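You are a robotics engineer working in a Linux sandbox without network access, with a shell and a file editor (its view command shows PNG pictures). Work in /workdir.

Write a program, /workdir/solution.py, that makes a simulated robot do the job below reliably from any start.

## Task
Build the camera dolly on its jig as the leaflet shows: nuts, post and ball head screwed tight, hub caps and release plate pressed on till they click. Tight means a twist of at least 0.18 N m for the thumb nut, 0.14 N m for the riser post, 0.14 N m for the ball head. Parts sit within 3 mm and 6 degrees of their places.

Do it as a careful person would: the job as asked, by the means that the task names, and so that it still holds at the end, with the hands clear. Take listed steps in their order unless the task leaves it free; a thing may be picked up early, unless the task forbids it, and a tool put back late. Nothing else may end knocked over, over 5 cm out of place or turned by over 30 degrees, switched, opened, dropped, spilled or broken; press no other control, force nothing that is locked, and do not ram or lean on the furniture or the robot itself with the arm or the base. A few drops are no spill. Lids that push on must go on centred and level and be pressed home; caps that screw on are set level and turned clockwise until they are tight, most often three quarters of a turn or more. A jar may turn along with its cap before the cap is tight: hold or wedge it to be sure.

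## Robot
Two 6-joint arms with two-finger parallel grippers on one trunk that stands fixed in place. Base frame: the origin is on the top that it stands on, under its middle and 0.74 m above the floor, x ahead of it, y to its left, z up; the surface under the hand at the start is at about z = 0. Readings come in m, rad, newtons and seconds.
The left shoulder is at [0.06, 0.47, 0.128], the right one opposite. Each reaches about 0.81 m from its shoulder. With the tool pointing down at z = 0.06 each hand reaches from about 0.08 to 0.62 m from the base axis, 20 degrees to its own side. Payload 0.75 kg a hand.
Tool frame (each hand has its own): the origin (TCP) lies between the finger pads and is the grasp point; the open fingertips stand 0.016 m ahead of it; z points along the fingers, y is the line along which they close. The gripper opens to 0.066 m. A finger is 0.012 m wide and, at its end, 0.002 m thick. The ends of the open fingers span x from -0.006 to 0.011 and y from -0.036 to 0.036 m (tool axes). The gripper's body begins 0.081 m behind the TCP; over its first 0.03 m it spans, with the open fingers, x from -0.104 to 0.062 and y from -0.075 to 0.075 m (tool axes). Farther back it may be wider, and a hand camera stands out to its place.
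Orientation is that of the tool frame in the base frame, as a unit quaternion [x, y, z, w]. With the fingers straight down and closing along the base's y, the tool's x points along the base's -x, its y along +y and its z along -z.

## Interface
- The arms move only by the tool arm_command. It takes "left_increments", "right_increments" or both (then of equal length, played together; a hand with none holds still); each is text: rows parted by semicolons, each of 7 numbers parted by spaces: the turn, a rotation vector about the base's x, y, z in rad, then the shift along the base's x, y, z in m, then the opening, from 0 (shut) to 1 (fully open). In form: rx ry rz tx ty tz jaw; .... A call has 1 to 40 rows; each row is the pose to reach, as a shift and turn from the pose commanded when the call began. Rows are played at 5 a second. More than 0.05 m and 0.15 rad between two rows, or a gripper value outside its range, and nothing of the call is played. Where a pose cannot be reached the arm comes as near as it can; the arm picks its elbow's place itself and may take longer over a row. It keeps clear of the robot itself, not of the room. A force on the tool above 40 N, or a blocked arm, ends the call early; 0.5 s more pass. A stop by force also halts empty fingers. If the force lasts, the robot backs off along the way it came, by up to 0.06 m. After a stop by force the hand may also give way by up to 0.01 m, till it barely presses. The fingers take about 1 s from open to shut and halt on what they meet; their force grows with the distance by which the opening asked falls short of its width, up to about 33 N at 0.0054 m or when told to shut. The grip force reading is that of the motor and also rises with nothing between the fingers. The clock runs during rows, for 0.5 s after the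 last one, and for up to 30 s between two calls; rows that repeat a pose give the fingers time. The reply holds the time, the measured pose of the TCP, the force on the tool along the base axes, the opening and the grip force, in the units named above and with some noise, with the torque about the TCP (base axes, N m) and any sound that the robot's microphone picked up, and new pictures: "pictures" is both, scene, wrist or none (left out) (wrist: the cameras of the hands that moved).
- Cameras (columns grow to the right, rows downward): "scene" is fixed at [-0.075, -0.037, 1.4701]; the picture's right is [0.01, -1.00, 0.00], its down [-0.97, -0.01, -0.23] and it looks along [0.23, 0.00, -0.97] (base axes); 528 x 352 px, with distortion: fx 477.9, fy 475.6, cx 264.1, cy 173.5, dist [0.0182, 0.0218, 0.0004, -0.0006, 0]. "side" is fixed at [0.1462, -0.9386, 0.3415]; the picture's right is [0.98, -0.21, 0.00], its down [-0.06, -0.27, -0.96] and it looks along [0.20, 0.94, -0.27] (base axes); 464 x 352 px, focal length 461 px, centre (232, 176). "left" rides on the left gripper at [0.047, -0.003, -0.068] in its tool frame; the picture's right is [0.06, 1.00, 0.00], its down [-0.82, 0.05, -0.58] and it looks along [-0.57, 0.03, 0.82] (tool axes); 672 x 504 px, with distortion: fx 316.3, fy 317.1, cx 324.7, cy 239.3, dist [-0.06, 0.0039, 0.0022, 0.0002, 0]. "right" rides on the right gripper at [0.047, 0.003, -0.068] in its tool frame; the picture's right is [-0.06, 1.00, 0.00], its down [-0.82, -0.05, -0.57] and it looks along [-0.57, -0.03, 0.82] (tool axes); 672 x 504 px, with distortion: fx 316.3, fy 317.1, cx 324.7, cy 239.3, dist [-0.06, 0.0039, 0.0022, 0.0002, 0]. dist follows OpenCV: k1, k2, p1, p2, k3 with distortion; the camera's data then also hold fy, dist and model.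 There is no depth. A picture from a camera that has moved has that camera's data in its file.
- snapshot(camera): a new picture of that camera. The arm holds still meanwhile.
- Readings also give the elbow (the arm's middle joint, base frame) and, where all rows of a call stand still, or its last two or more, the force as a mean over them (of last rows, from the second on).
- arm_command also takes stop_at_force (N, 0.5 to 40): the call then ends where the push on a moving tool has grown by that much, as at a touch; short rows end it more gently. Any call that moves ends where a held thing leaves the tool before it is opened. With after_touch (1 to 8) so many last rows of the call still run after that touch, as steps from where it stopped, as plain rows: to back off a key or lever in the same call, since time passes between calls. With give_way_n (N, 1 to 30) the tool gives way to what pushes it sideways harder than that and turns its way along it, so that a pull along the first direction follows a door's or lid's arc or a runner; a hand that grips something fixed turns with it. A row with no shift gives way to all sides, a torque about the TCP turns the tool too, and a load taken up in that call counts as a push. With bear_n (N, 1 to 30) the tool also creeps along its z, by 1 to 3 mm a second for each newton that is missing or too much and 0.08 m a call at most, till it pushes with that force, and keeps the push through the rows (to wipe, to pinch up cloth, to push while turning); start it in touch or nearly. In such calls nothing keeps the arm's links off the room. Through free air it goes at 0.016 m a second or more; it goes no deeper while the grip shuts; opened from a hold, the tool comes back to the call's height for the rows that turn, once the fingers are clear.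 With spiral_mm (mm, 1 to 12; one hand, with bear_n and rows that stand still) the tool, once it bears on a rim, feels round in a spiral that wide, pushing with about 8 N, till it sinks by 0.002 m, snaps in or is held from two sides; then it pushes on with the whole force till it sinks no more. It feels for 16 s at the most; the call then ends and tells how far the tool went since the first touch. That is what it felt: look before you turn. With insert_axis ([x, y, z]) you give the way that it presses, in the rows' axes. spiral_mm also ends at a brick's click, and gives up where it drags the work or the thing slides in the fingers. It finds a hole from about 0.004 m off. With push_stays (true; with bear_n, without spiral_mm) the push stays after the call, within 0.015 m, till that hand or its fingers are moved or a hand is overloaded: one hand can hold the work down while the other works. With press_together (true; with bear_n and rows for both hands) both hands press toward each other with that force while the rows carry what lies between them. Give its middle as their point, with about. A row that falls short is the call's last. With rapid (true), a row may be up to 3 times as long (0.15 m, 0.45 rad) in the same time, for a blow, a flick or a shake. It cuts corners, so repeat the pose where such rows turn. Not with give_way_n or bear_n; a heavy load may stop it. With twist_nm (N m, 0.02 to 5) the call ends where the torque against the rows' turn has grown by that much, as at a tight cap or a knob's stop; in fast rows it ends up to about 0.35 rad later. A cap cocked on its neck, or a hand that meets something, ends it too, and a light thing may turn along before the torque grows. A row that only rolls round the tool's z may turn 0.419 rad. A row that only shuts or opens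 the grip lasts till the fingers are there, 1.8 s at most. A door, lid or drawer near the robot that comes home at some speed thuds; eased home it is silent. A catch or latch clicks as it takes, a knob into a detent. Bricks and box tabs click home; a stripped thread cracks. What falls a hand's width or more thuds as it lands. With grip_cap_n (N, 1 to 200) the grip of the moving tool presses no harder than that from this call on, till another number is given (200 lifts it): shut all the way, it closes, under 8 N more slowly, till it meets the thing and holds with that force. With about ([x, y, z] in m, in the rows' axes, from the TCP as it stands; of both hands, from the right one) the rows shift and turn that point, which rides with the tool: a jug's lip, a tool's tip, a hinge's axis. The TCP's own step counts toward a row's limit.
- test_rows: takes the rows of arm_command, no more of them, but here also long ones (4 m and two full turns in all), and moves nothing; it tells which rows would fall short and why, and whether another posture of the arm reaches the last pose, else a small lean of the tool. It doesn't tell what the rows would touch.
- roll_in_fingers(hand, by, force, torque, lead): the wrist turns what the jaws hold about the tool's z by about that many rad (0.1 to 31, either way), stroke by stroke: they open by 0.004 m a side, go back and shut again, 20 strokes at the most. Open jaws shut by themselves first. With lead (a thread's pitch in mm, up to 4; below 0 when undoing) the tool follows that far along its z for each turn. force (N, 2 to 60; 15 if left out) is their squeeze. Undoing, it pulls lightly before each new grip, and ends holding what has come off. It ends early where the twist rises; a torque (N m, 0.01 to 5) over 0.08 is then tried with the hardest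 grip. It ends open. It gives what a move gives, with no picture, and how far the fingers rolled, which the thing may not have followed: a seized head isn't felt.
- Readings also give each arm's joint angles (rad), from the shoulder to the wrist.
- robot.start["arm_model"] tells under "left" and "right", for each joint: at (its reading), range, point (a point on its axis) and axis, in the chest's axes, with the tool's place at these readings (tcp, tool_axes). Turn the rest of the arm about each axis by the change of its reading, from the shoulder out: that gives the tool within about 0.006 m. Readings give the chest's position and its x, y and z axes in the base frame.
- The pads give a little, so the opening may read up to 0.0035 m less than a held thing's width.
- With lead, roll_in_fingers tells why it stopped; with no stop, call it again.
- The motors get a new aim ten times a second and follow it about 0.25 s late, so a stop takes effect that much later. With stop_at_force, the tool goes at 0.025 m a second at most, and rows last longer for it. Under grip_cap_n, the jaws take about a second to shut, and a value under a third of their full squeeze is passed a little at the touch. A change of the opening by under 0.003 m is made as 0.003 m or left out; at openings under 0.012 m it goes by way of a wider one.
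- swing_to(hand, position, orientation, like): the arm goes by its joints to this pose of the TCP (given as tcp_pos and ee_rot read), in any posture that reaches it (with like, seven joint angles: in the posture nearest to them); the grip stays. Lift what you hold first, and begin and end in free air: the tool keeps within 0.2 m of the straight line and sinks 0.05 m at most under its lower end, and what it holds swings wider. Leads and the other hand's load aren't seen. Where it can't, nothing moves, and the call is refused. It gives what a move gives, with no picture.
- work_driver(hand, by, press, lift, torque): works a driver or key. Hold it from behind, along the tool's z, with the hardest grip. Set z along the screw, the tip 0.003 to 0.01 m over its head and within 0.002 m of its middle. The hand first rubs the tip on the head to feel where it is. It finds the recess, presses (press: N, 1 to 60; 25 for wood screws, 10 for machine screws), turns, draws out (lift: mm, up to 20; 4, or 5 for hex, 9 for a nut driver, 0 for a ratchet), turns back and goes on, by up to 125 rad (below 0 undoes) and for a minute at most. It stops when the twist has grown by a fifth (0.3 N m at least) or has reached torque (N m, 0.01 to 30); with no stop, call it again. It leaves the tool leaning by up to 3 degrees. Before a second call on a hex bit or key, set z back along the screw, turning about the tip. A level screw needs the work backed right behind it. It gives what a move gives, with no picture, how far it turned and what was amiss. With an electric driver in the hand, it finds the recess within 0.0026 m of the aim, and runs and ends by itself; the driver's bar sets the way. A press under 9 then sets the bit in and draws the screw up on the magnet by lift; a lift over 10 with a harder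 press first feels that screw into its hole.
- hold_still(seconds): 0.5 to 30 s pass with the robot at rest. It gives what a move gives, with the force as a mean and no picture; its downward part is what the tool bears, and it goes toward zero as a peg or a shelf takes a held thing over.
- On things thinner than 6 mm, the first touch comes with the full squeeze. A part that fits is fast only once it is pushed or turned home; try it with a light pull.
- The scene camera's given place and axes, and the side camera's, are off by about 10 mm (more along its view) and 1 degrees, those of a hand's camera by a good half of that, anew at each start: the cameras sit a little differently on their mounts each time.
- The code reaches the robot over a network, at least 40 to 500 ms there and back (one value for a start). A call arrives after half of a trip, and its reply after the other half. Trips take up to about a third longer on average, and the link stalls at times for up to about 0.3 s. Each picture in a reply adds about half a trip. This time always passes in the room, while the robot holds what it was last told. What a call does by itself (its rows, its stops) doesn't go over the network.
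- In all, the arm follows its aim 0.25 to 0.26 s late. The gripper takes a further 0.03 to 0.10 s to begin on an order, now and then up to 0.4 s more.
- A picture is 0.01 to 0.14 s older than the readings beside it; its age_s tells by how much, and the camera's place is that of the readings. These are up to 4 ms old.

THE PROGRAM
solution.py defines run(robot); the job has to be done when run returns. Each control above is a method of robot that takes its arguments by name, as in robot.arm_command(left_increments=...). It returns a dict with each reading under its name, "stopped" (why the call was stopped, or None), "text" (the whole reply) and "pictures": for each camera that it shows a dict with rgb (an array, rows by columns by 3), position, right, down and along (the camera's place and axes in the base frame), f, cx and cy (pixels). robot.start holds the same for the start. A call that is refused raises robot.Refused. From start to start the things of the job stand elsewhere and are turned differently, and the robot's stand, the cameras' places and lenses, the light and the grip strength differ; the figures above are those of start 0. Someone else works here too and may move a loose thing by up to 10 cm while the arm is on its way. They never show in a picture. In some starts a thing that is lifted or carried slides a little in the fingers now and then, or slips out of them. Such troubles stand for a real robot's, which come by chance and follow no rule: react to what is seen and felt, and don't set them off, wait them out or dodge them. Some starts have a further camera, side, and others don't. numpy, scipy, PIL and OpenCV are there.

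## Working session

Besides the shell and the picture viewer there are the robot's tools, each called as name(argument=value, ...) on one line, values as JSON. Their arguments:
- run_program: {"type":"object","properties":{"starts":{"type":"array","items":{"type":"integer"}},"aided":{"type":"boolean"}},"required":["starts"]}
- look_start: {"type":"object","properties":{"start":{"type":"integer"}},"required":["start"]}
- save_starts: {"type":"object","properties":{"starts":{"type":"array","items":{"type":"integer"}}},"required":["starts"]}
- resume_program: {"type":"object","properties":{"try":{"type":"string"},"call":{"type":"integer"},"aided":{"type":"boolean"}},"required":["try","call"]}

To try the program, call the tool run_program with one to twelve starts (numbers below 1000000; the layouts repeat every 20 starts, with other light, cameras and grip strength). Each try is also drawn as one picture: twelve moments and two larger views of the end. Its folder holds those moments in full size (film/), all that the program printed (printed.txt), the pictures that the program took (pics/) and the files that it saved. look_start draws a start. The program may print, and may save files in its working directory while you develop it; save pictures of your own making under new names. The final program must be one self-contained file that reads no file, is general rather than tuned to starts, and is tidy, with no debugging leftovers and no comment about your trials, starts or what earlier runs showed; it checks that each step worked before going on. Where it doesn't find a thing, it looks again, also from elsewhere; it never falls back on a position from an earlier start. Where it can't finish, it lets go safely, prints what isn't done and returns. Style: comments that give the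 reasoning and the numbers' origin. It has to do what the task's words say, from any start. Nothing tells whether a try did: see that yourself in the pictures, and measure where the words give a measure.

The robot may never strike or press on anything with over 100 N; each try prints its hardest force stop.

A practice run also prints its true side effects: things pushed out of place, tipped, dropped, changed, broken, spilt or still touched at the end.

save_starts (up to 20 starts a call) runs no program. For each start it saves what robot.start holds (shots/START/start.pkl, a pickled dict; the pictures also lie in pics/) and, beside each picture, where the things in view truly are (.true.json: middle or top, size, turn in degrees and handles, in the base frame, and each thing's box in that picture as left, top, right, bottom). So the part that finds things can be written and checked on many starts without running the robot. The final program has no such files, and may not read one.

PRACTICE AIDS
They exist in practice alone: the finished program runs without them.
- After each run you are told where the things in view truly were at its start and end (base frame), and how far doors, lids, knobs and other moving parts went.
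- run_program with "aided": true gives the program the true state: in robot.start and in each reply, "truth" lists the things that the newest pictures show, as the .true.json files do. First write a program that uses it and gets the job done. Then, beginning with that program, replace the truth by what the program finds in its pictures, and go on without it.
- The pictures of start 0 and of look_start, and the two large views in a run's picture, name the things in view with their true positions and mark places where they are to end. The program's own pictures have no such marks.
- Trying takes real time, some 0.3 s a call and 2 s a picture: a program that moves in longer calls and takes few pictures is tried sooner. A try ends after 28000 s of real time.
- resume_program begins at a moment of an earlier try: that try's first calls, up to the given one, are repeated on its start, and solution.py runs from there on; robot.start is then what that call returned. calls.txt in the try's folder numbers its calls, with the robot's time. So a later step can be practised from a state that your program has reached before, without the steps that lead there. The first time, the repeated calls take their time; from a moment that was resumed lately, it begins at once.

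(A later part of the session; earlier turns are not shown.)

```bash
cd /workdir; cat src/i_build.py
```

```text
# ---------------------------------------------------------------------------------------------
# Taking parts up and setting them down
# ---------------------------------------------------------------------------------------------

# N. The firm grip slips on a round part before it can overtighten it, and the light one lets a
# wheel swivel into line with its pin.
FULL_GRIP, FIRM_GRIP, LIGHT_GRIP = 200, 20, 12
TOUCH = 22      # N; friction alone changes the force that is read by up to 20 N


class Handler(Planner):
    def forget(self, part):
        self.parts.remove(part)
        self.last_seen[part.kind] = part.middle
        if part.seat:
            part.seat.occupy(None)

    def lose(self, part):
        self.forget(part)
        raise Trouble(f'the {part.kind.name} is not where it was')

    def holds(self, arm):
        """The pads give by up to 3.5 mm."""
        return -4.5 * MM < arm.width - arm.grasp.width < 2 * MM

    def look_in_hand(self, view):
        """A part between the pads may slide along them and swing about them, but hardly move
        otherwise. One view tells depth poorly, so it is taken to have stayed put unless it fits
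        clearly better elsewhere. Returns if it was made out."""
        arm, part, R = view.arm, view.arm.held, view.tool[:3, :3]
        part.T, pad = view.tool @ arm.grip, carry(view.tool, PAD)
        L = np.block([[R, -skew(part.T[:3, 3] - pad) @ R], [0 * R, R]])
        stayed, slid = (L * np.r_[np.multiply(shift, MM), np.multiply(turn, DEG)] for shift, turn in
                        (([0.4, 0.4, 0.4], [0.7, 1.5, 1]), ([2, 0.5, 2], [1, 3, 1.5])))
        best = self.sight(part, part.T, [view], stayed @ stayed.T)
        others = [self.sight(part, part.T, [view], slid @ slid.T, 6 * slid @ slid.T)]
        if best.score < 0.55:
            sunk = [shifted(part.T, -EZ * by * MM) for by in range(6, 31, 6)]
            others += [self.sight(part, T, [view], slid @ slid.T) for T in sunk
                       if part.shape.distance(carry(inv(T), pad)) < 5 * MM]
        other = max(others, key=lambda f: f.score)
        best = other if other.score > max(best.score + 0.08, 0.5) else best
        if best.score < 0.5:
            swings = [rot(R[:, 1] * a * DEG) for a in range(-90, 91, 15) if a]
            other = max((self.sight(part, pose(S, pad - S @ pad) @ part.T, [view],
                                    4 * slid @ slid.T) for S in swings), key=lambda f: f.score)
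            best = other if other.score > max(best.score + 0.12, 0.55) else best
        part.T = best.T if best.score > FOUND else part.T
        arm.grip = inv(view.tool) @ part.T
        trace('   grip', gap(arm.grip @ arm.grasp.T, np.eye(4)) * 1e3)
        if norm(gap(arm.grip @ arm.grasp.T, np.eye(4))[3:]) > 20 * DEG:
            self.rename_hold(arm)
        return self.holds(arm) and best.score > FOUND

    def rename_hold(self, arm):
        """Notes the grasp that is most like the hold on a part that has swung in the fingers."""
        kind = arm.held.kind
        grip, grasp = min(
            ((arm.grip @ turn, grasp) for turn in kind.turns for grasp in kind.grasps
             if abs(grasp.width - arm.grasp.width) < MM),
            key=lambda hold: norm(gap(hold[0] @ hold[1].T, np.eye(4)) * [10, 10, 10, 1, 1, 1]))
        if grasp is not arm.grasp:
            arm.grip, arm.grasp, arm.held.T = grip, grasp, arm.tool() @ grip
            raise Trouble(f'the {kind.name} has swung round in the fingers')

    def look_at_seat(self, seat, views):
        """Places a seat by what bears it, from the deck up. Each mounted part is fitted anew
        from its own seat, level and home, so that errors don't pile up from look to look."""
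        bearer = seat.bearer
        if bearer is self.deck:
            return self.track_deck(views)
        below = bearer.seat
        self.look_at_seat(below, views)
        found = self.sight(bearer, below.T @ below.turn(bearer.T), views,
                           spread(1, 0.05, 0.05, 1.5))
        if found.score > FOUND:
            self.move(bearer, shifted(found.T, -below.T[:3, 2] * below.offset(found.T)[1]))

    def look_on_seat(self, seat, views, least=FOUND):
        """Finds how the part on a seat sits. One view tells depth poorly, so the part is taken
        to be on the seat's axis unless it fits clearly better off it. Returns if it was found."""
        part, R = seat.part, seat.T[:3, :3]
        self.look_at_seat(seat, views)
        L = np.kron(np.eye(2), R) * np.r_[np.array([0.5, 0.5, 2]) * MM, np.array([1, 1, 3]) * DEG]
        best = max((self.sight(part, seat.out(out) @ seat.turn(part.T), views, L @ L.T)
                    for out in (0, np.clip(seat.offset(part.T)[1], 3 * MM, seat.entry))),
                   key=lambda f: f.score)
        if best.score < 0.62:
            cov = spread(1.5, 1.5, 1.5, 3)
            free = self.sight(part, part.T, views, cov, 4 * cov)
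            best = free if free.score > best.score + 0.1 else best
        if best.score > least:
            part.T = best.T
        trace('on seat', part.kind.name, '%.2f' % best.score, np.array(seat.offset(part.T)) * [1e3, 1e3, 1 / DEG])
        return best.score > least

    def grab(self, part, way):
        """Looks at a part from close by and, unless it lies otherwise than the way was planned
        for, closes the fingers on it."""
        arm, grasp, seat = way.arm, way.grasp, part.seat
        self.park(self.other(arm))
        self.failures[arm, grasp] += 1      # until it has turned out otherwise
        arm.jaw = min(grasp.width + 2 * way.slack, OPEN)
        self.travel(arm, self.backed(arm, way.tool), picture=True)
        view = self.picture(arm)
        if not (self.look_on_seat(seat, [view]) if seat else self.track_lying(part, view)):
            self.lose(part)
        if seat and not seat.bears(part):
            seat.occupy(None)
        tool = arm.leaned(part.T @ way.turn @ grasp.T, 4 * DEG)
        change = gap(tool, way.tool)
        if norm(change[:3]) > 8 * MM or norm(change[3:]) > 10 * DEG:
            self.failures[arm, grasp] -= 1
            return False
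        arm.slide((self.backed(arm, tool, 18 * MM), 10 * MM), (tool, 5 * MM))
        arm.settle(tool, 1.6 * MM, (1.2 if part.kind in (CAPS, PLATES) else 1.8) * MM)
        arm.set_jaw(0, grip_cap_n=FULL_GRIP)
        trace('  grabbed w %.1f of %.1f' % (arm.width * 1e3, grasp.width * 1e3), gap(arm.tool(), tool) * 1e3, arm.force)
        # The fingers centre the part between them; otherwise it stays where it was seen.
        off = (tool[:3, 3] - arm.tool()[:3, 3]) @ tool[:3, :3] * [1, 0, 1]
        arm.held, arm.grasp, arm.grip = part, grasp, shifted(inv(tool) @ part.T @ way.turn, off)
        if not self.holds(arm):
            self.let_go(arm)
            self.lose(part)
        self.failures[arm, grasp] -= 1
        return True

    def lift(self, arm):
        """Lifts a part straight up or, if something hangs over it, first out from under that."""
        part, things, tool = arm.held, self.obstacles(arm, arm.held), arm.tool()
        movers = [(part.shape, part.T), *fingers(tool, arm.width)]

        def ease(shift):
            stages = [shift * k / 4 for k in (1, 2, 3, 4)]
            stages += [shift + EZ * up for up in np.arange(6, 60, 6) * MM]
            return np.mean([min(3 * MM, 3 * room) for room in (
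                self.room([(shape, shifted(T, by)) for shape, T in movers], things, 2 * MM)
                for by in stages)]) - norm(shift[:2]) / 300

        shifts = [EZ * 28 * MM]
        if ease(shifts[0]) < 2.8 * MM:
            shifts += [spin @ np.array([aside, 0, up]) * MM for spin in SPINS[::2]
                       for aside, up in ((12, 20), (25, 12), (45, 10))]
        arm.slide((arm.leaned(shifted(tool, max(shifts, key=ease))), 7 * MM))

    def back_off(self, arm):
        """Draws the empty fingers back and returns a view of where they were."""
        arm.slide((self.backed(arm, arm.tool(), 12 * MM, 0), 6 * MM),
                  (self.backed(arm, arm.tool()), 12 * MM), picture=True)
        return self.picture(arm)

    def let_go(self, arm):
        slack, _ = self.elbow_room(arm, arm.grasp, arm.tool(),
                                   self.obstacles(arm, arm.held, other_arm=False))
        arm.held, width = None, max(arm.width, arm.grasp.width)
        arm.set_jaw(width + 2 * max(slack, 3 * MM), grip_cap_n=FULL_GRIP)
        return self.back_off(arm)

    def set_down(self, arm, place):
        part, grasp = arm.held, arm.grasp
        self.avoided.append(place[:3, 3] * [1, 1, 0])   # until it has turned out to be free
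        way = self.way_at(arm, grasp, part, place, setting_down=True)
        if way is None:
            raise Trouble(f'the {part.kind.name} cannot be set down there')
        self.travel(arm, arm.leaned(shifted(way.tool, EZ * HOVER)), picture=True)
        view = self.picture(arm)
        made_out = self.look_in_hand(view)
        around = place[:3, 3] * [1, 1, 0] + EZ * MAT_Z + np.concatenate(
            [rod((d, 0)) for d in (20, 40, 60)])
        around = around[(ground(around, -3 * MM) > 0)
                        & in_sight(view, around, [(part.shape, part.T)])]
        x, y = view.project(around).astype(int).T
        if made_out and (~greenish(cv2.medianBlur(view.rgb, 15))[y, x]).sum() > 8:
            raise Trouble('something lies where a part was to be set down')
        place = place @ way.turn
        tipped = place if grasp.tip is None else rested(part.shape, place @ grasp.tip)
        tool = arm.leaned(tipped @ inv(arm.grip), 4 * DEG)
        # The motors' friction turns round before the guarded part of the way, lest it stop that.
        arm.slide((arm.leaned(shifted(tool, EZ * 30 * MM)), 10 * MM))
        try:    # A part that hangs lower than it seemed to touches early, which ends the move.
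            arm.slide((arm.leaned(shifted(tool, EZ * 10 * MM)), 10 * MM),
                      (shifted(tool, -EZ * 1.5 * MM), 3 * MM), stop_at_force=TOUCH)
        except Trouble:
            if made_out and gap(arm.tool(), tool)[2] > 25 * MM:
                raise
        trace('  down', gap(arm.tool(), tool) * 1e3, arm.force)
        self.avoided.pop()
        view = self.let_go(arm)
        part.T = place
        if not self.track_lying(part, view):
            self.lose(part)

    def fetch(self, seat, arms):
        """Gets a part for a seat into a hand that can put it on, and returns that arm. A part
        that is on the seat already is held where it is."""
        kind, part = seat.kind, None
        for _ in range(8):
            if self.missing(kind) and (kind in self.last_seen or not self.loose(kind)):
                self.search(kind, self.last_seen.pop(kind, None))
            seat.occupy(seat.part or next(filter(seat.bears, self.loose(kind)), None))
            parts = [seat.part] if seat.part else [part] if part else self.loose(kind)
            plan = self.plan_in_place(seat, arms) if seat.part else self.plan(seat, parts, arms)
            if plan is None:    # a fresh look may show them otherwise
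                for part in [] if seat.part else parts:
                    self.forget(part)
                raise Trouble(f'there is no way to take the {kind.name} to its place')
            part, way, place = plan
            if self.grab(part, way):
                if not part.seat:
                    self.lift(way.arm)
                if place is None:
                    return way.arm
                self.set_down(way.arm, place)
        raise Trouble(f'no {kind.name} could be got ready')

    def empty_hand(self, arm):
        """Lets go of a part where it is borne already, and otherwise sets it down on the mat: in
        one of the ways that it rests or, failing these, as it is held."""
        part = arm.held
        arm.set_jaw(0, grip_cap_n=FULL_GRIP)
        if arm.width < 3 * MM and not part.seat:
            arm.held = None
            self.forget(part)
        elif part.seat or abs(rested(part.shape, part.T)[2, 3] - part.T[2, 3]) < 4 * MM:
            self.let_go(arm)
        else:
            for rests in (part.kind.rests, [part.T[2, :3]]):
                ways = [(self.way_at(arm, arm.grasp, part, T, setting_down=True), T)
                        for T in self.places(part, rests)]
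                costs = [(way.cost + 4 * norm(T[:2, 3] * [3, 1]), T) for way, T in ways if way]
                if costs:       # well inside the mat's edges, in case it topples
                    return self.set_down(arm, min(costs, key=lambda cost: cost[0])[1])
            raise Trouble(f'there is nowhere to set the {part.kind.name} down')


# ---------------------------------------------------------------------------------------------
# Putting parts on
# ---------------------------------------------------------------------------------------------

ROLL_END = 2.95         # the wrist rolls 3.05 rad each way
QUICK_ROLL = 0.41       # the most that a row may roll
HARDEST_PUSH = 38       # N, just short of the robot's own stop


class Builder(Handler):
    @property
    def clicked(self):
        return any(arm.clicked for arm in self.arms)

    def tool_for(self, arm, seat, turn, out, lean):
        """The tool's pose that has the part in hand so far out from its seat."""
        tool = seat.out(out) @ turn @ inv(arm.grip)
        return arm.leaned(tool, lean, carry(inv(tool), seat.out(out)[:3, 3]))

    def stir(self, arm, seat, tool, radius):
        """Circles and twists the part about where the tool's pose given would have it."""
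        R, lead, legs = seat.T[:3, :3], carry(tool, arm.grip[:3, 3]), []
        for k in range(1, 17):
            a, size = k * np.pi / 4, min(k / 3, 1, (16 - k) / 4)
            twist = rot(R[:, 2] * 3 * DEG * size * np.sin(1.5 * a))
            round_about = R @ [np.cos(a), np.sin(a), 0] * radius * size
            legs.append((pose(twist, lead - twist @ lead + round_about) @ tool, 12 * MM))
        arm.slide(*legs)

    def slide_on(self, arm, seat, turn):
        """Slides the part in hand on, a few millimetres at a time so that it bears only lightly
        if it catches, and stirs it where it does. Returns if it went as far as it should."""
        part, axis, aside, caught = arm.held, seat.T[:3, 2], np.zeros(3), 0

        def tool_at(out):
            return shifted(self.tool_for(arm, seat, turn, out, 4.5 * DEG), aside)

        goal = out = seat.offset(part.T)[1]
        while (out > seat.stop + 1.5 * MM or goal > seat.stop - 1.5 * MM) and not self.clicked:
            goal = out - 6.5 * MM if part.seat and not caught else min(out, seat.entry) - 4.5 * MM
            goal = max(goal, seat.stop - 3 * MM)
            if caught > 2:
                return False
            if caught:
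                drift = 0 if part.seat else arm.drift(part.T[:3, 3], -axis) * (out - goal)
                self.stir(arm, seat, shifted(tool_at(goal), -drift), (0.2 + 1.2 * caught) * MM)
< truncated lines 285-342 >
...t = max(seat.stop - part.kind.lead * seat.spun / 2 / np.pi, 0)
        part.T = seat.out(out) @ seat.turn(part.T)
        back = arm.roll(arm.q) + ROLL_END
        back = back // (np.pi / 2) * np.pi / 2 if square else back
        R = turn_onto(arm.tool()[:3, 2], -axis) @ arm.tool()[:3, :3]
        # The fingers hold it a little nearer to its foot while it is still high on the thread,
        # which leaves them room for error both ways.
        at = seat.out(out / 2 + arm.grasp.T[2, 3])[:3, 3]
        tool, tolerance = arm.leaned(pose(rot(axis * back) @ R, at), 4.5 * DEG), 1.6 * MM + out / 3
        wide = OPEN if square else arm.grasp.width + 12 * MM
        arm.set_jaw(wide)
        # Swept round where they are, the fingers would catch on an axle or on a part's corners.
        above = pose(R, at + axis * (18 if square else 5) * MM)
        arm.slide((arm.leaned(above, 5.5 * DEG), 4 * MM))
        trace('   above', gap(arm.tool(), above)[:3] * 1e3)
        arm.expect(arm.roll_to(arm.roll(arm.q) - back, QUICK_ROLL))
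        arm.slide((tool, 4 * MM))
        for _ in range(3):
            arm.settle(tool, 1.8 * MM, tolerance)
            trace('   regrip', gap(arm.tool(), tool) * 1e3, arm.force, 'bend %.2f' % (arm.q[2] - arm.crook))
            arm.set_jaw(0, grip_cap_n=FIRM_GRIP)
            trace('   w %.1f' % (arm.width * 1e3), gap(arm.tool(), tool)[:3] * 1e3, arm.force, '%.2f' % arm.twist)
            # The square clamp's two widths differ by 3.3 mm.
            if (abs(arm.width - arm.grasp.width) < (6.5 if square else 4.5) * MM
                    and abs(gap(tool, arm.tool())[:3] @ axis) < tolerance + 1.5 * MM):
                arm.held, arm.grip = part, inv(arm.tool()) @ part.T
                return
            arm.set_jaw(wide)
        self.back_off(arm)
        raise Trouble(f'the {part.kind.name} cannot be gripped on its stud')

    def bear_down(self, arm, seat, grip):
        """A light push keeps the deck down in its jig and lets the hand follow the thread."""
        arm.expect(arm.play([arm.aim_to_push(-7 * seat.T[:3, 2])], grip_cap_n=grip))

    def short_of_square(self, arm):
        """Whether the ball head, whose clamp the pads lie flat on, has a few degrees to go to
        stand square with the deck."""
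        x, y, _ = arm.tool()[:3, 1] @ self.deck.T[:3, :3]
        trace('   square %.1f' % ((np.arctan2(y, x) / DEG + 45) % 90 - 45))
        return 2 * DEG < np.arctan2(y, x) % (np.pi / 2) < 9 * DEG

    def tighten(self, arm, seat, step, friction):
        """Turns on by steps until the torque is beyond the one asked by well over the noise
        (0.03 N m a reading) of its last two or its last four readings. Returns if it got there
        before the fingers began to roll off the part."""
        if arm.roll(arm.q) > ROLL_END - 13 * step:
            self.regrip(arm, seat)
        self.bear_down(arm, seat, FULL_GRIP)
        start, width, twists, asked = arm.roll(arm.q), arm.width, [0, 0, 0], seat.kind.torque
        while len(twists) < 15 and arm.width > width - 1.5 * MM:
            arm.expect(arm.roll_to(arm.roll(arm.aim) + step, step))
            twists.append(arm.twist - friction)
            trace('   tighten %.3f lag %.3f twist %.2f' % (arm.roll(arm.q), arm.roll(arm.aim - arm.q), arm.twist))
            tight = np.mean(twists[-2:]) > 1.45 * asked or np.mean(twists[-4:]) > 1.3 * asked
            if tight and not (seat.kind is HEADS and self.short_of_square(arm)):
                return True
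        seat.spun += arm.roll(arm.q) - start
        if np.mean(twists[-4:]) > 1.2 * asked:      # a weak grip slips at about this torque
            return True
        self.regrip(arm, seat)
        return False

    def screw(self, arm, seat):
        """Turns the part down in strokes until it is snug, and tightens it. Returns if that took
        about as many turns as the thread has."""
        kind, idle_twists = seat.kind, [0.04]       # the wrist's own friction, as it usually is
        whole = 2 * np.pi * seat.stop / kind.lead
        # Once a part is snug, its torque rises by about 0.5 N m a rad. A stop on torque acts a
        # quarter of a second late, so the last tenth of the thread is turned slowly.
        slow, step = (0.14, 0.07) if kind is NUTS else (0.1, 0.05)
        # Strokes that the part evidently didn't follow (it is seen to 1.5 mm) don't count.
        sunk = seat.stop - seat.offset(arm.held.T)[1] + 1.5 * MM
        seat.spun = np.clip(2 * np.pi * sunk / kind.lead, 0, seat.spun)
        most = max(seat.spun, whole) + 3 * np.pi
        for _ in range(16):
            if seat.spun > most:
                break
            if arm.roll(arm.q) > ROLL_END - 0.4:
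                self.regrip(arm, seat)
            self.bear_down(arm, seat, FIRM_GRIP)
            start, free = arm.roll(arm.q), 0.91 * whole - seat.spun
            if free > 0.4:
                stop = arm.roll_to(min(start + free, ROLL_END), QUICK_ROLL, twist_nm=0.14)
            else:
                stop = arm.roll_to(ROLL_END, slow, twist_nm=0.1)
            seat.spun += arm.roll(arm.q) - start
            trace('  stroke %.2f to %.2f twist %.2f spun %.1f' % (start, arm.roll(arm.q), arm.twist, seat.spun), bool(stop), arm.force, 'w %.1f' % (arm.width * 1e3), 'out %.1f' % (seat.offset(arm.held.T)[1] * 1e3))
            if not stop:
                idle_twists.append(arm.twist)
            elif 'torque' not in stop:
                arm.expect(stop)
            elif self.tighten(arm, seat, step, np.clip(np.median(idle_twists), 0.04, 0.1)):
                return seat.spun > 0.85 * whole
        raise Trouble(f'the {kind.name} does not get tight')

    # -- pressing -----------------------------------------------------------------------------

    def play_together(self, aims):
        """Takes each arm to its aim, in one call. Returns if that was stopped."""
        first, *others = aims
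        rows = {name: text for arm, aim in aims.items()
                for name, text in arm.rows([(arm.aim + aim) / 2, aim, aim]).items()}
        first.call('arm_command', **rows, pictures='none')
        for arm in others:
            arm.take(first.reply)
        return any([arm.arrive(aim) for arm, aim in aims.items()])

    def press(self, directions):
        """Has each arm push its way, harder and harder, until there is a click. The last push
        runs into the robot's own stop, which lets a little more force through for a moment."""
        starts = {arm: arm.tool() for arm in directions}
        forces = dict.fromkeys(directions, 12.0)
        for left in range(9, 0, -1):
            if self.clicked or any(norm(gap(arm.tool(), T)[:3]) > 10 * MM
                                   for arm, T in starts.items()):
                break
            stop = self.play_together({arm: arm.aim_to_push(way * forces[arm])
                                       for arm, way in directions.items()})
            for arm in directions:
                trace('   press', arm.name, '%.0f' % forces[arm], gap(arm.tool(), starts[arm]) * 1e3, arm.force, self.clicked, 'w %.1f' % (arm.width * 1e3))
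                forces[arm] += 12 if left == 2 else min(7, HARDEST_PUSH - norm(arm.force))
            if stop:
                break
        self.play_together({arm: arm.aim_for(arm.q, 0) for arm in directions})

    def press_cap(self, arm, seat):
        """The push that a cap takes would slide the mat, so the other hand pushes back, with a
        fingertip each side of the far wheel's hub."""
        brace, outward, axle = self.other(arm), seat.T[:3, 2], seat.bearer.seat.bearer
        face = 2 * axle.middle - seat.T[:3, 3]
        R = axes(unit(outward - 1.2 * EZ), np.cross(outward, EZ))
        R = R if R[2, 0] > 0 else R @ rot(EZ * np.pi)
        tool = pose(R, face - R @ np.array([9, 0, 16]) * MM)
        brace.jaw = 26 * MM
        self.travel(brace, shifted(tool, -outward * 25 * MM))
        try:
            brace.slide((shifted(tool, outward * 2 * MM), 5 * MM))
            trace('  braced', gap(brace.tool(), tool) * 1e3, brace.force)
            self.press({arm: -outward, brace: outward})
        finally:
            brace.slide((shifted(tool, -outward * 25 * MM), 8 * MM))

    def press_plate(self, arm, part):
        """Gripping fingers would land on the clamp's stops, so the plate is pressed from above,
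        with a fingertip each side of its screw."""
        top, tip = carry(part.T, EZ * 9 * MM), np.array([3, 0, 16]) * MM

        def effort(tool):
            q = arm.solve(tool, 0.2)
            return np.inf if q is None else np.abs(q - arm.q).max()

        tool = min((arm.leaned(pose(R, top - R @ tip), 4 * DEG, tip) for R in SPINS @ DOWN),
                   key=effort)
        arm.jaw = 18 * MM
        arm.slide((arm.leaned(shifted(tool, EZ * 14 * MM)), 6 * MM),
                  (shifted(tool, -EZ * 3 * MM), 4 * MM))
        trace('  on plate', gap(arm.tool(), tool) * 1e3, arm.force, self.clicked)
        self.press({arm: -EZ})
        self.back_off(arm)

    # -- the job ------------------------------------------------------------------------------

    def inspect(self, seat, view, good):
        """Checks how a part sits. Two more views are taken before it is given up."""
        part = seat.part
        if self.look_on_seat(seat, [view]) and good(part):
            return
        if not self.look_on_seat(seat, [view, *self.look_round(part.middle, 0.15)]):
            self.lose(part)
        if not good(part):
            seat.occupy(part if seat.bears(part) else None)
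            raise Trouble(f'the {part.kind.name} is not home')

    def review(self, seat):
        """Looks afresh at a seat, and at whether a part that has gone missing is on it."""
        kind, views = seat.kind, self.look_round(seat.out(seat.entry / 2)[:3, 3], 0.16)
        if not views:
            return
        if seat.part:
            if self.look_on_seat(seat, views) and not seat.bears(seat.part):
                seat.occupy(None)
        elif self.missing(kind):
            part = Part(kind, seat.out(seat.stop))
            self.parts.append(part)
            seat.occupy(part)
            if not (self.look_on_seat(seat, views, 0.55) and seat.bears(part)):
                self.parts.remove(part)
                seat.occupy(None)
        else:
            self.look_at_seat(seat, views)

    def put_on(self, seat, arms):
        """Marks the part as mounted if it has clicked, has come tight at the end of its thread,
        or is seen to be home."""
        kind, arm = seat.kind, self.fetch(seat, arms)
        part = arm.held
        self.insert(arm, seat)
        if kind.torque:
            part.mounted = self.screw(arm, seat)
        elif kind is CAPS and not self.clicked:
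            self.press_cap(arm, seat)
        view = self.let_go(arm)
        if kind is PLATES and not self.clicked:
            self.inspect(seat, view, seat.rests)
            self.press_plate(arm, part)
        if kind in (CAPS, PLATES) and not self.clicked:
            raise Trouble(f'the {kind.name} did not click')
        if not (part.mounted or self.clicked):
            self.inspect(seat, view, seat.is_home)
        part.mounted = True

    def mount(self, seat, arms):
        """Puts a part on a seat and makes it fast, starting anew after trouble. Returns it."""
        kind, attempts, doubt = seat.kind, 12, False
        self.avoided.clear()
        for arm in self.arms:
            arm.clicked = False
        while True:
            holder = next((arm for arm in self.arms if arm.held), None)
            if holder and (self.clicked or seat.bears(holder.held)):
                seat.occupy(holder.held)
            part = seat.part
            if part and not holder and (part.mounted or self.clicked and kind in (CAPS, PLATES)):
                part.T = seat.T @ seat.turn(part.T) if kind is HEADS else seat.T
                part.mounted = True
                return part
            if attempts < -2 * bool(holder):
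                raise Trouble(f'the {kind.name} could not be put on')
            try:
                if holder:
                    self.empty_hand(holder)
                elif doubt:
                    doubt = False
                    self.review(seat)
                else:
                    doubt = True
                    self.put_on(seat, arms)
            except Trouble as trouble:
                print(f'{kind.name}: {trouble}')
                trace('TROUBLE', trouble)
                attempts -= 1

    def build(self):
        """The leaflet's steps. The far seats come first, as fewer parts can be got to them."""
        deck, ends, across = self.deck, (STUD_X, -STUD_X), rot(EZ * 90 * DEG)
        axles = [self.mount(Seat(AXLES, deck, pose(across, [x, 0, CHANNEL_Z]), 27.5), self.arms)
                 for x in ends]
        for x in ends:
            self.mount(Seat(NUTS, deck, pose(p=[x, 0, CHANNEL_Z + 16 * MM]), 11.5, 6.5), self.arms)
        wheels = []
        for axle, arm in itertools.product(axles, self.arms):
            outward = EX * arm.side
            T = pose(axes(outward, EY), outward * 35 * MM + EZ * (PIN_Z - CHANNEL_Z))
            wheels.append((self.mount(Seat(WHEELS, axle, T, 32.3), [arm]), arm))
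        for wheel, arm in wheels:
            self.mount(Seat(CAPS, wheel, pose(p=EZ * 22.3 * MM), 10, 3), [arm])
        post = self.mount(Seat(POSTS, deck, pose(p=EZ * DECK_Z), 8.5, 4.8), self.arms)
        # The leaflet shows the clamp lying across the deck. The head comes tight 1 to 10 degrees
        # short of three whole turns, so it is set on a little clockwise of that.
        ahead = rot(-EZ * 3 * DEG) @ across
        head = self.mount(Seat(HEADS, post, pose(ahead, EZ * 36 * MM), 8, 4.8), self.arms)
        self.mount(Seat(PLATES, head, pose(p=EZ * 52.5 * MM), 5.5, 4.5), self.arms)

    def withdraw(self):
        """Leaves both hands open and clear of the work."""
        for arm in self.arms:
            try:
                if arm.held and not arm.held.seat:      # no spot was found to set it down
                    self.park(arm)
                    drop = gap(rested(arm.held.shape, arm.held.T), arm.held.T)[:3]
                    with contextlib.suppress(Trouble):      # a touch ends the move early
                        arm.slide((shifted(arm.tool(), drop), 5 * MM), stop_at_force=TOUCH)
                if arm.held:
                    self.let_go(arm)
                arm.jaw = OPEN
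                self.park(arm)
            except Trouble as trouble:
                print(trouble)


def run(robot):
    builder = Builder(robot)
    try:
        builder.survey()
        builder.build()
    except Trouble as trouble:
        missing = collections.Counter(COUNTS) - collections.Counter(
            part.kind for part in builder.parts if part.mounted)
        print(f'Stopped, as {trouble}. Not mounted:',
              ', '.join(f'{count} x {kind.name}' for kind, count in missing.items()))
    builder.withdraw()
```

```bash
cd /workdir; cat dev/x1.py; cat dev/stub.py; cat dev/tr.sh dev/os.sh; ls runs/023_start59 | head -20; for r in runs/023_*; do echo $r; grep -c . $r/trace.txt; done
```

```text
"""practice: caps aimed 2.5 mm off on purpose, stirred with and without the drift allowed for"""
from lib import *
import lib
real=Arm.drift
class X(Dev):
    caps=0
    def insert(s,arm,seat):
        part=arm.held
        if part.kind is CAPS and not part.seat and not getattr(seat,'tried',False):
            seat.tried=True; s.caps+=1; true=seat.on_bearer; phase=s.arms[0].calibration[0]*1e3
            way=s.way_on(arm,arm.grasp,part,seat)
            try:
                for k in range(4 if way else 0):
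                    s.travel(arm,s.tool_for(arm,seat,way.turn,seat.entry+14*MM,12*DEG),picture=True)
                    view=s.picture(arm)
                    if not s.look_in_hand(view): break
                    s.look_at_seat(seat,[view])
                    new=(k+(s.caps-1)//2)%2; a=phase+k*np.pi/2; e=2.2*np.array([np.cos(a),np.sin(a),0])
                    Arm.drift=real if new else (lambda *a:np.zeros(3))
                    seat.on_bearer=shifted(true,e*MM); n=arm.robot.n
                    ok=s.slide_on(arm,seat,way.turn); seat.on_bearer=true; Arm.drift=real
                    lib.trace('TRIAL',s.caps,'new' if new else 'old','%.1f %.1f'%(e[0],e[1]),ok,arm.robot.n-n)
                    if s.clicked: return
                    s.draw_off(arm,seat)
            finally: seat.on_bearer=true; Arm.drift=real
        return Dev.insert(s,arm,seat)
import sys,os
sys.path.insert(0,'/workdir/dev')
from lib import *
def run(robot):
    main(robot,cap=1800)
#!/bin/bash
# tr.sh RUN from-call to-call : compact trace
grep -v "   view\|settle\|twin\|checkpoint\|] spot" /workdir/runs/$1/trace.txt | awk -v a=$2 -v b=$3 '{n=substr($1,2)+0} n>=a && n<=b' | sed 's/  */ /g; s/\[ /[/g; s/stopped in row//; s/; the commanded pose is now the measured one//; s/\(\.[0-9]\)0\b/\1/g' | cut -c1-${4:-150}
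#!/bin/bash
# sheet of the overlays of a run
cd /workdir/dev && python - "$@" <<'PY'
import sys,glob,cv2
from cam import save,sheet
fs=sorted(glob.glob('/workdir/runs/%s/o*.*g'%sys.argv[1])); a=int(sys.argv[2]) if len(sys.argv)>2 else 0; b=int(sys.argv[3]) if len(sys.argv)>3 else 99
print(len(fs)); save('a',sheet([cv2.imread(f)[...,::-1] for f in fs[a:b]],min(5,len(fs[a:b]))))
PY
c00.ck
c01.ck
c02.ck
c03.ck
c04.ck
c05.ck
c06.ck
c07.ck
c08.ck
c09.ck
c10.ck
c11.ck
c12.ck
c13.ck
c14.ck
calls.txt
film.png
o001.jpg
o002.jpg
o003.jpg
runs/023_start1
928
runs/023_start17
913
runs/023_start22
900
runs/023_start29
941
runs/023_start31
893
runs/023_start37
869
runs/023_start43
943
runs/023_start44
856
runs/023_start48
932
runs/023_start50
941
runs/023_start56
934
runs/023_start59
1141
```

```bash
cd /workdir; sed -n 283,345p src/i_build.py; grep -h TRIAL runs/023_*/trace.txt | awk '{print $(NF-4), $(NF-1)}' | sort | uniq -c; grep -h TRIAL runs/023_start59/trace.txt | head -3
```

```text
                self.stir(arm, seat, shifted(tool_at(goal), -drift), (0.2 + 1.2 * caught) * MM)
            else:
                near = seat.entry + 4 * MM
                lead_in = [(tool_at(near), 5 * MM)] if out > near else []
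                arm.slide(*lead_in, (tool_at(goal), 3 * MM))
            off, out, _ = seat.offset(part.T)
            trace('  pushed' if not caught else '  stirred', 'to %.1f' % (goal * 1e3), carry(inv(seat.T), (part.T @ inv(turn))[:3, 3]) * 1e3, '%.1f' % (seat.offset(part.T)[2] / DEG), arm.force)
            if off > 5.5 * MM:      # it has glanced off
                return False
            caught = caught + 1 if out > goal + 2.5 * MM else 0
            if out < seat.entry - 2 * MM:
                # Once it is on, the part itself tells where the axis is, if only up to its play.
                seat.occupy(part)
                aside = 0.6 * ((part.T @ inv(turn))[:3, 3] - seat.out(out)[:3, 3])
        seat.occupy(part)
        return True

    def draw_off(self, arm, seat):
        """Takes the part in hand clear of its seat, if it is on it or against it."""
        off, out, _ = seat.offset(arm.held.T)
        if off < 20 * MM and -8 * MM < out < seat.entry + 5 * MM:
            away = seat.T[:3, 2] * (seat.entry + 8 * MM - out)
            arm.slide((arm.leaned(shifted(arm.tool(), away), 2 * DEG), 5 * MM),
                      grip_cap_n=FULL_GRIP)
        seat.occupy(None)
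        seat.spun = 0

    def insert(self, arm, seat):
        """Lines the part in hand up with its seat, as both are seen, and slides it on."""
        part = arm.held
        grip = LIGHT_GRIP if part.kind is WHEELS else FULL_GRIP
        if part.seat and (seat.spun or self.slide_on(arm, seat, seat.turn(part.T))):
            return
        way = self.way_on(arm, arm.grasp, part, seat)
        if way is None:
            raise Trouble(f'the {part.kind.name} cannot be brought to its place')
        for _ in range(3):
            self.draw_off(arm, seat)
            self.travel(arm, self.tool_for(arm, seat, way.turn, seat.entry + 14 * MM, 12 * DEG),
                        picture=True)
            view = self.picture(arm)
            if not self.look_in_hand(view):
                raise Trouble(f'the {part.kind.name} in the fingers cannot be made out')
            self.look_at_seat(seat, [view])
            if grip != FULL_GRIP:
                arm.expect(arm.play([arm.aim], grip_cap_n=grip))
            if self.slide_on(arm, seat, way.turn):
                return
        self.draw_off(arm, seat)
        raise Trouble(f'the {part.kind.name} does not go on')

    # -- screwing -----------------------------------------------------------------------------

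    def regrip(self, arm, seat):
        """Opens the fingers, rolls them back as far as the part's shape lets, and shuts them
        about the stud's axis again."""
        part, arm.held = arm.held, None
        square, axis = not part.kind.round, seat.T[:3, 2]
        out = max(seat.stop - part.kind.lead * seat.spun / 2 / np.pi, 0)
        part.T = seat.out(out) @ seat.turn(part.T)
        back = arm.roll(arm.q) + ROLL_END
        back = back // (np.pi / 2) * np.pi / 2 if square else back
        R = turn_onto(arm.tool()[:3, 2], -axis) @ arm.tool()[:3, :3]
     27 new False
     69 new True
     32 old False
     64 old True
[309 722] TRIAL 1 old 2.2 -0.4 True 4
[316 735] TRIAL 1 new 0.4 2.2 True 4
[322 747] TRIAL 1 old -2.2 0.4 True 4
```

```bash
cd /workdir; cat src/e_arm.py
```

```text
# ---------------------------------------------------------------------------------------------
# An arm: kinematics, self-calibration and motion
# ---------------------------------------------------------------------------------------------

class Trouble(Exception):
    """A step didn't work out."""


OPEN = 66 * MM
PAD = np.array([0, 0, 12]) * MM
# The camera's nominal place on the tool, as given for the left hand; the right is its mirror.
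CAMERA_AXES = np.array([[0.0595, -0.8167, -0.574], [0.9982, 0.0487, 0.0345], [0, -0.575, 0.818]])
CAMERA_AT = np.array([47, -3, -68.4]) * MM
# Each motor stops short of its aim by its friction, and sags under its load (rad per N m).
# Measured on moves through free air; the shoulder's friction grows with its load.
FRICTION = np.array([2.8, 7, 8.5, 2, 4.5, 6]) * 1e-3
FRICTION_PER_LOAD = np.array([0, 1.7, 0, 0, 0, 0]) * 1e-3
SAG = np.array([0, 3.7, 2.2, 18, 18, 0]) * 1e-3
COMPLIANCE = np.array([6.3, 4.1, 3.1, 18, 18, 77]) * 1e-3     # how far a motor lags for each N m
# What calibration finds, with its spread beforehand: six joint offsets, six joints' give under
# load, the camera's shift and turn on the tool, and the base's shift and turn on the mat.
CALIBRATION_SPREAD = np.r_[[0.012] * 3, [0.04] * 3, 1e-4, 1e-3, 2e-3, 6e-3, 6e-3, 3e-3,
                           [5 * MM] * 3, [0.4 * DEG] * 3, 0.06, 0.06, 1 * MM, 2e-3, 2e-3, 0.05]
MODEL_ERROR = np.r_[[0.35 * MM] * 3, [0.08 * DEG] * 3]      # what the calibrated model leaves


class Arm:
    """Joint angles q are those that the motors read; tool(q) is where the tool truly is."""

    def __init__(self, robot, name):
        self.robot, self.name = robot, name
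        self.side = 1 if name == 'left' else -1
        model, joints = robot.start['arm_model'][name], [0, 1, 3, 4, 5, 6]
        points = np.array(model['point'])
        self.shoulder = points[1] + robot.start['chest position']
        self.upper, self.fore = norm(points[3] - points[1]), norm(points[5] - points[3])
        self.hand = norm(model['tcp'] - points[5])
        reach = points[3] - points[1]
        self.crook = np.arctan2(norm(reach[:2]), reach[2]) - model['at'][1]
        self.sense = np.array([-self.side, 1, 1, -self.side, 1, -self.side])
        self.limits = np.array(model['range'])[joints]
        mirror = np.diag([1, self.side, 1])
        u, _, vt = np.linalg.svd(mirror @ CAMERA_AXES @ np.diag([self.side, 1, 1]))
        self.nominal_camera = pose(u @ vt, mirror @ CAMERA_AT)
        self.gain = colour_gain(robot.start['pictures'][name]['rgb'])
        # Until the mat has been seen, take it to lie under the hands' starting height.
        self.first_guess = np.zeros(24)
        self.first_guess[18] = -robot.start[name + '_tcp_pos'][0]
        self.set_calibration(self.first_guess.copy())
        self.cov = np.diag(CALIBRATION_SPREAD ** 2)
        self.sightings = []
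        self.jaw, self.clicked = OPEN, False
        self.held = self.grasp = self.grip = None   # a part, how it was taken, its pose in the tool
        self.take(robot.start)
        self.aim, self.increments = self.q.copy(), 0    # and the calls since it was set outright

    # -- kinematics ---------------------------------------------------------------------------

    def chain(self, q):
        """The tool's pose in the base frame, and each joint's point and axis."""
        a = q * self.sense
        R0 = rot(EZ * a[0])
        elbow = self.shoulder + R0 @ rot(EY * (a[1] + self.crook))[:, 2] * self.upper
        R2 = R0 @ rot(EY * (a[1] + a[2]))
        wrist = elbow + R2[:, 2] * self.fore
        R3 = R2 @ rot(EZ * a[3])
        R5 = R3 @ rot(EY * a[4]) @ rot(EZ * a[5])
        points = np.array([self.shoulder, self.shoulder, elbow, wrist, wrist, wrist])
        hinges = np.array([EZ, R0[:, 1], R0[:, 1], R2[:, 2], R3[:, 1], R5[:, 2]])
        return pose(R5, wrist + R5[:, 2] * self.hand), points, hinges * self.sense[:, None]

    def unchain(self, T):
        """The joint angles (elbow up, wrist bent down) of a pose in the base frame, or None."""
        W = T[:3, 3] - T[:3, 2] * self.hand - self.shoulder
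        c = (W @ W - self.upper ** 2 - self.fore ** 2) / (2 * self.upper * self.fore)
        if abs(c) > 1:
            return None
        bend = np.arccos(c)
        lean = (np.arctan2(norm(W[:2]), W[2])
                - np.arctan2(self.fore * np.sin(bend), self.upper + self.fore * c))
        swing = np.arctan2(W[1], W[0])
        M = (rot(EZ * swing) @ rot(EY * (lean + bend))).T @ T[:3, :3]
        return self.sense * [swing, lean - self.crook, bend + self.crook,
                             np.arctan2(M[1, 2], M[0, 2]), np.arccos(np.clip(M[2, 2], -1, 1)),
                             np.arctan2(M[2, 1], -M[2, 0])]

    def load(self, q):
        """The joints' torques from the arm's own weight, taken as three lumps of 7 to 8 N."""
        T, points, hinges = self.chain(q)
        lumps = np.array([points[1:3].mean(0), points[2:4].mean(0), carry(T, [-0.01, 0, -0.11])])
        weights = np.array([7.8, 6.9, 7.8]) * (np.arange(6)[:, None] < [2, 4, 6])
        lever = weights @ lumps - weights.sum(1)[:, None] * points
        return hinges[:, 1] * lever[:, 0] - hinges[:, 0] * lever[:, 1]

    def set_calibration(self, x):
        self.calibration = x
        self.offsets, self.give = x[:6], x[6:12]
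        self.camera = nudged(self.nominal_camera, x[12:18])
        self.base = self.foot = nudged(np.eye(4), x[18:])

    def tool(self, q=None):
        q = self.q if q is None else q
        return self.base @ self.chain(q + self.offsets + self.give * self.load(q))[0]

    def solve(self, T, margin=0.04):
        """The readings at which the tool truly has that pose, or None if out of range."""
        q = self.unchain(inv(self.base) @ T)
        if q is None:
            return None
        q = q - self.offsets
        q = q - self.give * self.load(q)
        ok = np.all((q > self.limits[:, 0] + margin) & (q < self.limits[:, 1] - margin))
        # A straight elbow or wrist would leave the motors' way in doubt.
        return q if ok and q[2] > self.crook + 0.1 and q[4] > 0.25 else None

    def roll(self, q):
        """The wrist's angle about the tool's z: clockwise, seen from behind the fingers."""
        return q[5] * self.sense[5]

    def overreach(self, T):
        """The level shift that the wrist would need for the elbow to keep a bend of 0.5 rad.
        Straighter than that, half a millimetre in the aim moves the hand by several in height."""
        W = T[:3, 3] - T[:3, 2] * self.hand - carry(self.base, self.shoulder)
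        span = np.sqrt(max(((self.upper + self.fore) * np.cos(0.25)) ** 2 - W[2] ** 2, 0))
        return unit(W * [1, 1, 0]) * min(span - norm(W[:2]), 0)

    def drawn_in(self, T):
        return shifted(T, self.overreach(T))

    def leaned(self, T, most=12 * DEG, pivot=PAD):
        """T leaned about a point of the tool as far as the arm's reach calls for, or may be."""
        pivot = carry(T, pivot)
        lever = T[:3, 3] - T[:3, 2] * self.hand - pivot
        turn = np.cross(lever, self.overreach(T)) / (lever @ lever)
        R = rot(unit(turn) * min(norm(turn), most))
        return pose(R, pivot - R @ pivot) @ T

    def body(self, q, width):
        """The shapes and poses of fingers, hand and forearm."""
        T, points, _ = self.chain(q + self.offsets + self.give * self.load(q))
        forearm = pose(turn_onto(EZ, points[3] - points[2]), points[2])
        return [*fingers(self.base @ T, width), (HAND, self.base @ T),
                (FOREARM, self.base @ forearm)]

    # -- calibration --------------------------------------------------------------------------

    def camera_model(self, q):
        """The camera's pose at these readings and its slope by the calibration values."""
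        load = self.load(q)
        T, points, hinges = self.chain(q + self.offsets + self.give * load)
        T, points, hinges = self.foot @ T, carry(self.foot, points), hinges @ self.foot[:3, :3].T
        C = T @ self.camera
        J = np.zeros((6, 24))
        J[:, :6] = np.r_[np.cross(hinges, C[:3, 3] - points).T, hinges.T]
        J[:, 6:12] = J[:, :6] * load
        J[:3, 12:15] = J[3:, 15:18] = T[:3, :3]
        J[:, 18:] = np.eye(6)
        J[:3, 21:] = -skew(C[:3, 3] - self.foot[:3, 3])
        return C, J

    def calibrate(self):
        for _ in range(3 if len(self.sightings) < 8 else 1):
            H = np.diag(CALIBRATION_SPREAD ** -2)
            b = H @ (self.first_guess - self.calibration)
            for q, seen, weight in self.sightings:
                C, J = self.camera_model(q)
                H, b = H + J.T @ weight @ J, b + J.T @ weight @ gap(seen, C)
            self.cov = np.linalg.inv(H)
            self.set_calibration(self.calibration + self.cov @ b)

    def locate(self, view, free):
        """Finds where in the mat's frame a view was taken. One taken with the arm free of
        contact also adds to the calibration. If the view shows that the mat has been pushed
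        along the bench, this returns how the bench has moved in the mat's frame."""
        expected, J = self.camera_model(view.q)
        cov = J @ self.cov @ J.T + np.diag((MODEL_ERROR * (1.5 if free else 6)) ** 2)
        lines, slid = view.grid_points(), None
        info = view.place(lines, expected, cov)
        if info is None and free and len(self.sightings) > 5:
            slip = np.eye(6)[:, [0, 1, 5]]
            slip[:3, 2] = np.cross(EZ, expected[:3, 3])
            slip = slip * [4 * MM, 5 * MM, 1 * DEG]
            if view.place(lines, expected, cov + slip @ slip.T) is not None:
                R = rot(EZ * gap(view.T, expected)[5])
                slid = pose(R, (view.T[:3, 3] - R @ expected[:3, 3]) * [1, 1, 0])
        elif info is not None and free:
            if np.linalg.eigvalsh(info * np.outer(MODEL_ERROR, MODEL_ERROR))[0] > 0.1:
                weight = np.linalg.inv(np.linalg.inv(info) + np.diag(MODEL_ERROR ** 2))
                self.sightings.append((view.q, view.T, weight))
                self.calibrate()
        trace('   view', self.name, lines and len(lines[0]), view.on_grid, gap(view.T, expected) * 1e3, 'SLID' * (slid is not None))
        view.tool = view.T @ inv(self.camera)
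        # What the calibration leaves unexplained holds for the moves near this view too.
        self.base = shifted(self.base, gap(view.tool, self.tool(view.q))[:3])
        return slid

    def move_base(self, by):
        self.sightings = [(q, by @ seen, weight) for q, seen, weight in self.sightings]
        for x in (self.first_guess, self.calibration):
            x[18:] = gap(by @ nudged(np.eye(4), x[18:]), np.eye(4))
        self.set_calibration(self.calibration)

    # -- readings and motion ------------------------------------------------------------------

    def take(self, reply):
        """Notes a reply's readings. The angles come in steps of 1.5 mrad and the TCP to 0.1 mm,
        so the TCP sharpens them."""
        get = lambda what: reply[f'{self.name}_{what}']
        q = np.delete(get('joint angles'), 2)
        T, points, hinges = self.chain(q)
        J = np.cross(hinges, T[:3, 3] - points).T
        self.q = q + J.T @ np.linalg.solve(J @ J.T + 0.015 * np.eye(3), get('tcp_pos') - T[:3, 3])
        self.width, self.force = get('gripper_width'), np.array(get('contact_force'))
        self.reply, self.fresh = reply, (reply.get('pictures') or {}).get(self.name)
        self.twist = -T[:3, 2] @ get('moment')      # what the wrist spends on turning clockwise
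        self.clicked |= any(line.startswith('heard') and ('snap' in line or 'click' in line)
                            for line in reply.get('text', '').splitlines())
        if self.held:
            self.held.T = self.tool() @ self.grip

    def call(self, control, **arguments):
        try:
            self.take(getattr(self.robot, control)(**arguments))
        except self.robot.Refused as refusal:
            raise Trouble(f'the {self.name} arm refused a move: {refusal}') from None

    def view(self):
        """The picture that came with the last reply, or else a new one."""
        if self.fresh is None:
            self.play([self.aim], picture=True)
        view, self.fresh = View(self.fresh, self.gain), None
        view.arm, view.q, view.width = self, self.q, self.width
        return view

    def aim_for(self, q, heading):
        """The motors' aim that brings them to q while they turn the ways given (-1 to 1)."""
        load = self.load(q)
        friction = FRICTION + FRICTION_PER_LOAD * np.abs(load)
        return q - SAG * load + heading * friction

    def aim_to_push(self, force):
        """The motors' aim at which the pads, if held up where they are, push with that force.
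        The arm is far stiffer some ways than others, so this isn't simply ahead of them."""
        T, points, hinges = self.chain(self.q)
        torques = np.cross(hinges, carry(T, PAD) - points) @ (force @ self.base[:3, :3])
        return self.aim_for(self.q, 0) + COMPLIANCE * torques

    def drift(self, point, direction):
        """How far a point of the tool that is held up slides aside for each metre by which the
        aim lies beyond it in that direction: by up to two thirds of that, in some postures."""
        _, points, hinges = self.chain(self.q)
        J = np.cross(hinges @ self.base[:3, :3].T, point - carry(self.base, points))
        give = J.T @ (COMPLIANCE * (J @ direction))
        return direction - give / (give @ direction)

    def rows(self, aims):
        """The argument of arm_command that leads the motors through these aims."""
        steps = [gap(self.chain(aim)[0], self.chain(self.aim)[0]) for aim in aims]
        return {self.name + '_increments': ';'.join(
            ' '.join('%.6f' % v for v in (*step[3:], *step[:3], self.jaw / OPEN))
            for step in steps)}

    def arrive(self, aim):
        """Notes the end of a call that led to that aim. Returns why it stopped short, if so."""
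        self.aim, self.increments = aim, self.increments + 1
        note(self)
        stop = self.reply['stopped'] or ('out of reach' in self.reply['text'] and 'no reach')
        if stop:
            trace('   stop', stop)
            self.resync()
        return stop

    def play(self, aims, picture=False, **options):
        """Sends the motors through these aims, a row each. Returns why they stopped, if so."""
        for first in range(0, len(aims), 40):
            batch = aims[first:first + 40]
            self.call('arm_command', **self.rows(batch), **options,
                      pictures='wrist' if picture and first + 40 >= len(aims) else 'none')
            stop = self.arrive(batch[-1])
            if stop:
                return stop
        return None

    def expect(self, stop):
        if stop:
            raise Trouble(f'the {self.name} arm was stopped: {stop}')

    def swing(self, aim):
        """Sets the motors' aim outright, which rows (being increments) cannot."""
        T = self.chain(aim)[0]
        self.call('swing_to', hand=self.name, position=T[:3, 3].tolist(),
                  orientation=Rotation.from_matrix(T[:3, :3]).as_quat().tolist(),
                  like=np.insert(aim, 2, 0).tolist())
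        self.aim, self.increments = aim, 0

    def resync(self):
        self.swing(self.aim_for(self.q, 0))

    def true_up(self):
        """Each call's increments are carried out about half a millimetre off, and that adds up.
        So fine moves start from an aim that was set outright not long before."""
        if self.increments > 2:
            with contextlib.suppress(Trouble):
                self.swing(self.aim)

    def aims_along(self, path):
        """Aims for a path of readings, with each motor led by its friction. A motor makes up
        about half of its lag in a row, so it turns back later than the path does."""
        aims, heading, at = [], np.zeros(6), self.q
        for q in path:
            step = (q - at) / 2
            heading, at = np.clip(heading + step / 0.4e-3, -1, 1), at + step
            aims.append(self.aim_for(q, heading))
        return aims

    def follow(self, path, picture=False, **options):
        """A picture is older than its readings, so the arm first comes to rest for it."""
        aims, rows, last = self.aims_along(path), [], self.aim
        for aim in aims:
            step = gap(self.chain(aim)[0], self.chain(last)[0])
            n = int(max(norm(step[:3]) / 0.046, norm(step[3:]) / 0.14)) + 1
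            rows += [last + (aim - last) * k / n for k in range(1, n + 1)]
            last = aim
        return self.play(rows + [last] * 2 * picture, picture, **options)

    def slide(self, *legs, **options):
        """Goes straight from pose to pose. A leg is a pose and the most that a row may shift."""
        self.true_up()
        path, start = [], self.tool()
        for end, step in legs:
            way = gap(end, start)
            n = int(max(norm(way[:3]) / step, norm(way[3:]) / (6 * step))) + 1
            path += [self.solve(nudged(start, way * k / n)) for k in range(1, n + 1)]
            start = end
        if any(q is None for q in path) or np.abs(np.diff([self.q, *path], axis=0)).max() > 0.6:
            raise Trouble('a straight move is out of reach')
        self.expect(self.follow(path, **options))

    def set_jaw(self, width, **options):
        """Works the fingers. The aim is put where the arm is, lest it creep on meanwhile."""
        self.jaw = min(width, OPEN)
        self.expect(self.play([self.aim_for(self.q, 0)] * 4, **options))

    def roll_to(self, angle, rate, **options):
        """Rolls the wrist by at most rate a row. The rows do nothing else: only then may they be
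        quick, and only then does a stop on torque watch the roll."""
        by = angle - self.roll(self.aim)
        n = int(abs(by) / rate - 1e-6) + 1
        return self.play([self.aim + np.eye(6)[5] * self.sense[5] * by * k / n
                          for k in range(1, n + 1)], **options)

    def joint_path(self, start, end):
        n = int(np.max(np.abs(end - start) / [0.07, 0.07, 0.09, 0.13, 0.13, 0.13])) + 1
        return [start + (end - start) * k / n for k in range(1, n + 1)]

    def settle(self, T, across, along):
        """Corrects the pads' place if it is off by more than given across the fingers or along
        them. This spares the elbow, which sticks."""
        share = np.array([1, 1, 0.3, 1, 1, 0])
        for _ in range(4):
            miss = carry(T, PAD) - carry(self.tool(), PAD)
            trace('   settle', -miss * 1e3)
            if norm(miss @ T[:3, :2]) < across and abs(miss @ T[:3, 2]) < along:
                return
            self.true_up()
            miss = carry(T, PAD) - carry(self.tool(), PAD)
            tool, points, hinges = self.chain(self.q)
            J = np.cross(hinges, carry(tool, PAD) - points).T * share
            step = share * (J.T @ np.linalg.solve(J @ J.T + 1e-3 * np.eye(3), miss))
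            self.expect(self.follow([self.q + step] * 2))
```

```bash
cd /workdir; grep -n "TROUBLE\|checkpoint" runs/023_start59/trace.txt | cut -c1-140 | tail -14; grep -n "TROUBLE\|checkpoint" runs/023_start1/trace.txt | cut -c1-140 | tail -10;  grep -n "TROUBLE\|checkpoint" runs/023_start50/trace.txt | cut -c1-140 | tail -4
```

```text
301:[259 608] == checkpoint c06 call 259
332:[278 644] == checkpoint c07 call 278
363:[298 689] == checkpoint c08 call 298
447:[347 799] == checkpoint c09 call 347
532:[396 904] == checkpoint c10 call 396
613:[440 990] == checkpoint c11 call 440
719:[497 1115] TROUBLE the hub cap does not go on
761:[527 1188] == checkpoint c12 call 527
812:[584 1316] == checkpoint c13 call 584
867:[624 1425] TROUBLE the ball head does not go on
921:[661 1521] TROUBLE the ball head does not go on
975:[698 1617] TROUBLE the ball head does not go on
1054:[780 1794] == checkpoint c14 call 780
1098:[794 1838] TROUBLE the release plate is not home
448:[354 723] == checkpoint c09 call 354
532:[402 812] == checkpoint c10 call 402
615:[451 904] == checkpoint c11 call 451
696:[497 989] == checkpoint c12 call 497
748:[555 1105] == checkpoint c13 call 555
809:[599 1240] TROUBLE the ball head does not go on
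866:[658 1352] == checkpoint c14 call 658
874:[664 1364] TROUBLE there is no clear way
875:[665 1366] TROUBLE there is no clear way
876:[666 1369] TROUBLE there is no clear way
735:[509 1036] == checkpoint c12 call 509
786:[565 1150] == checkpoint c13 call 565
843:[628 1284] == checkpoint c14 call 628
881:[649 1330] TROUBLE the release plate did not click
```

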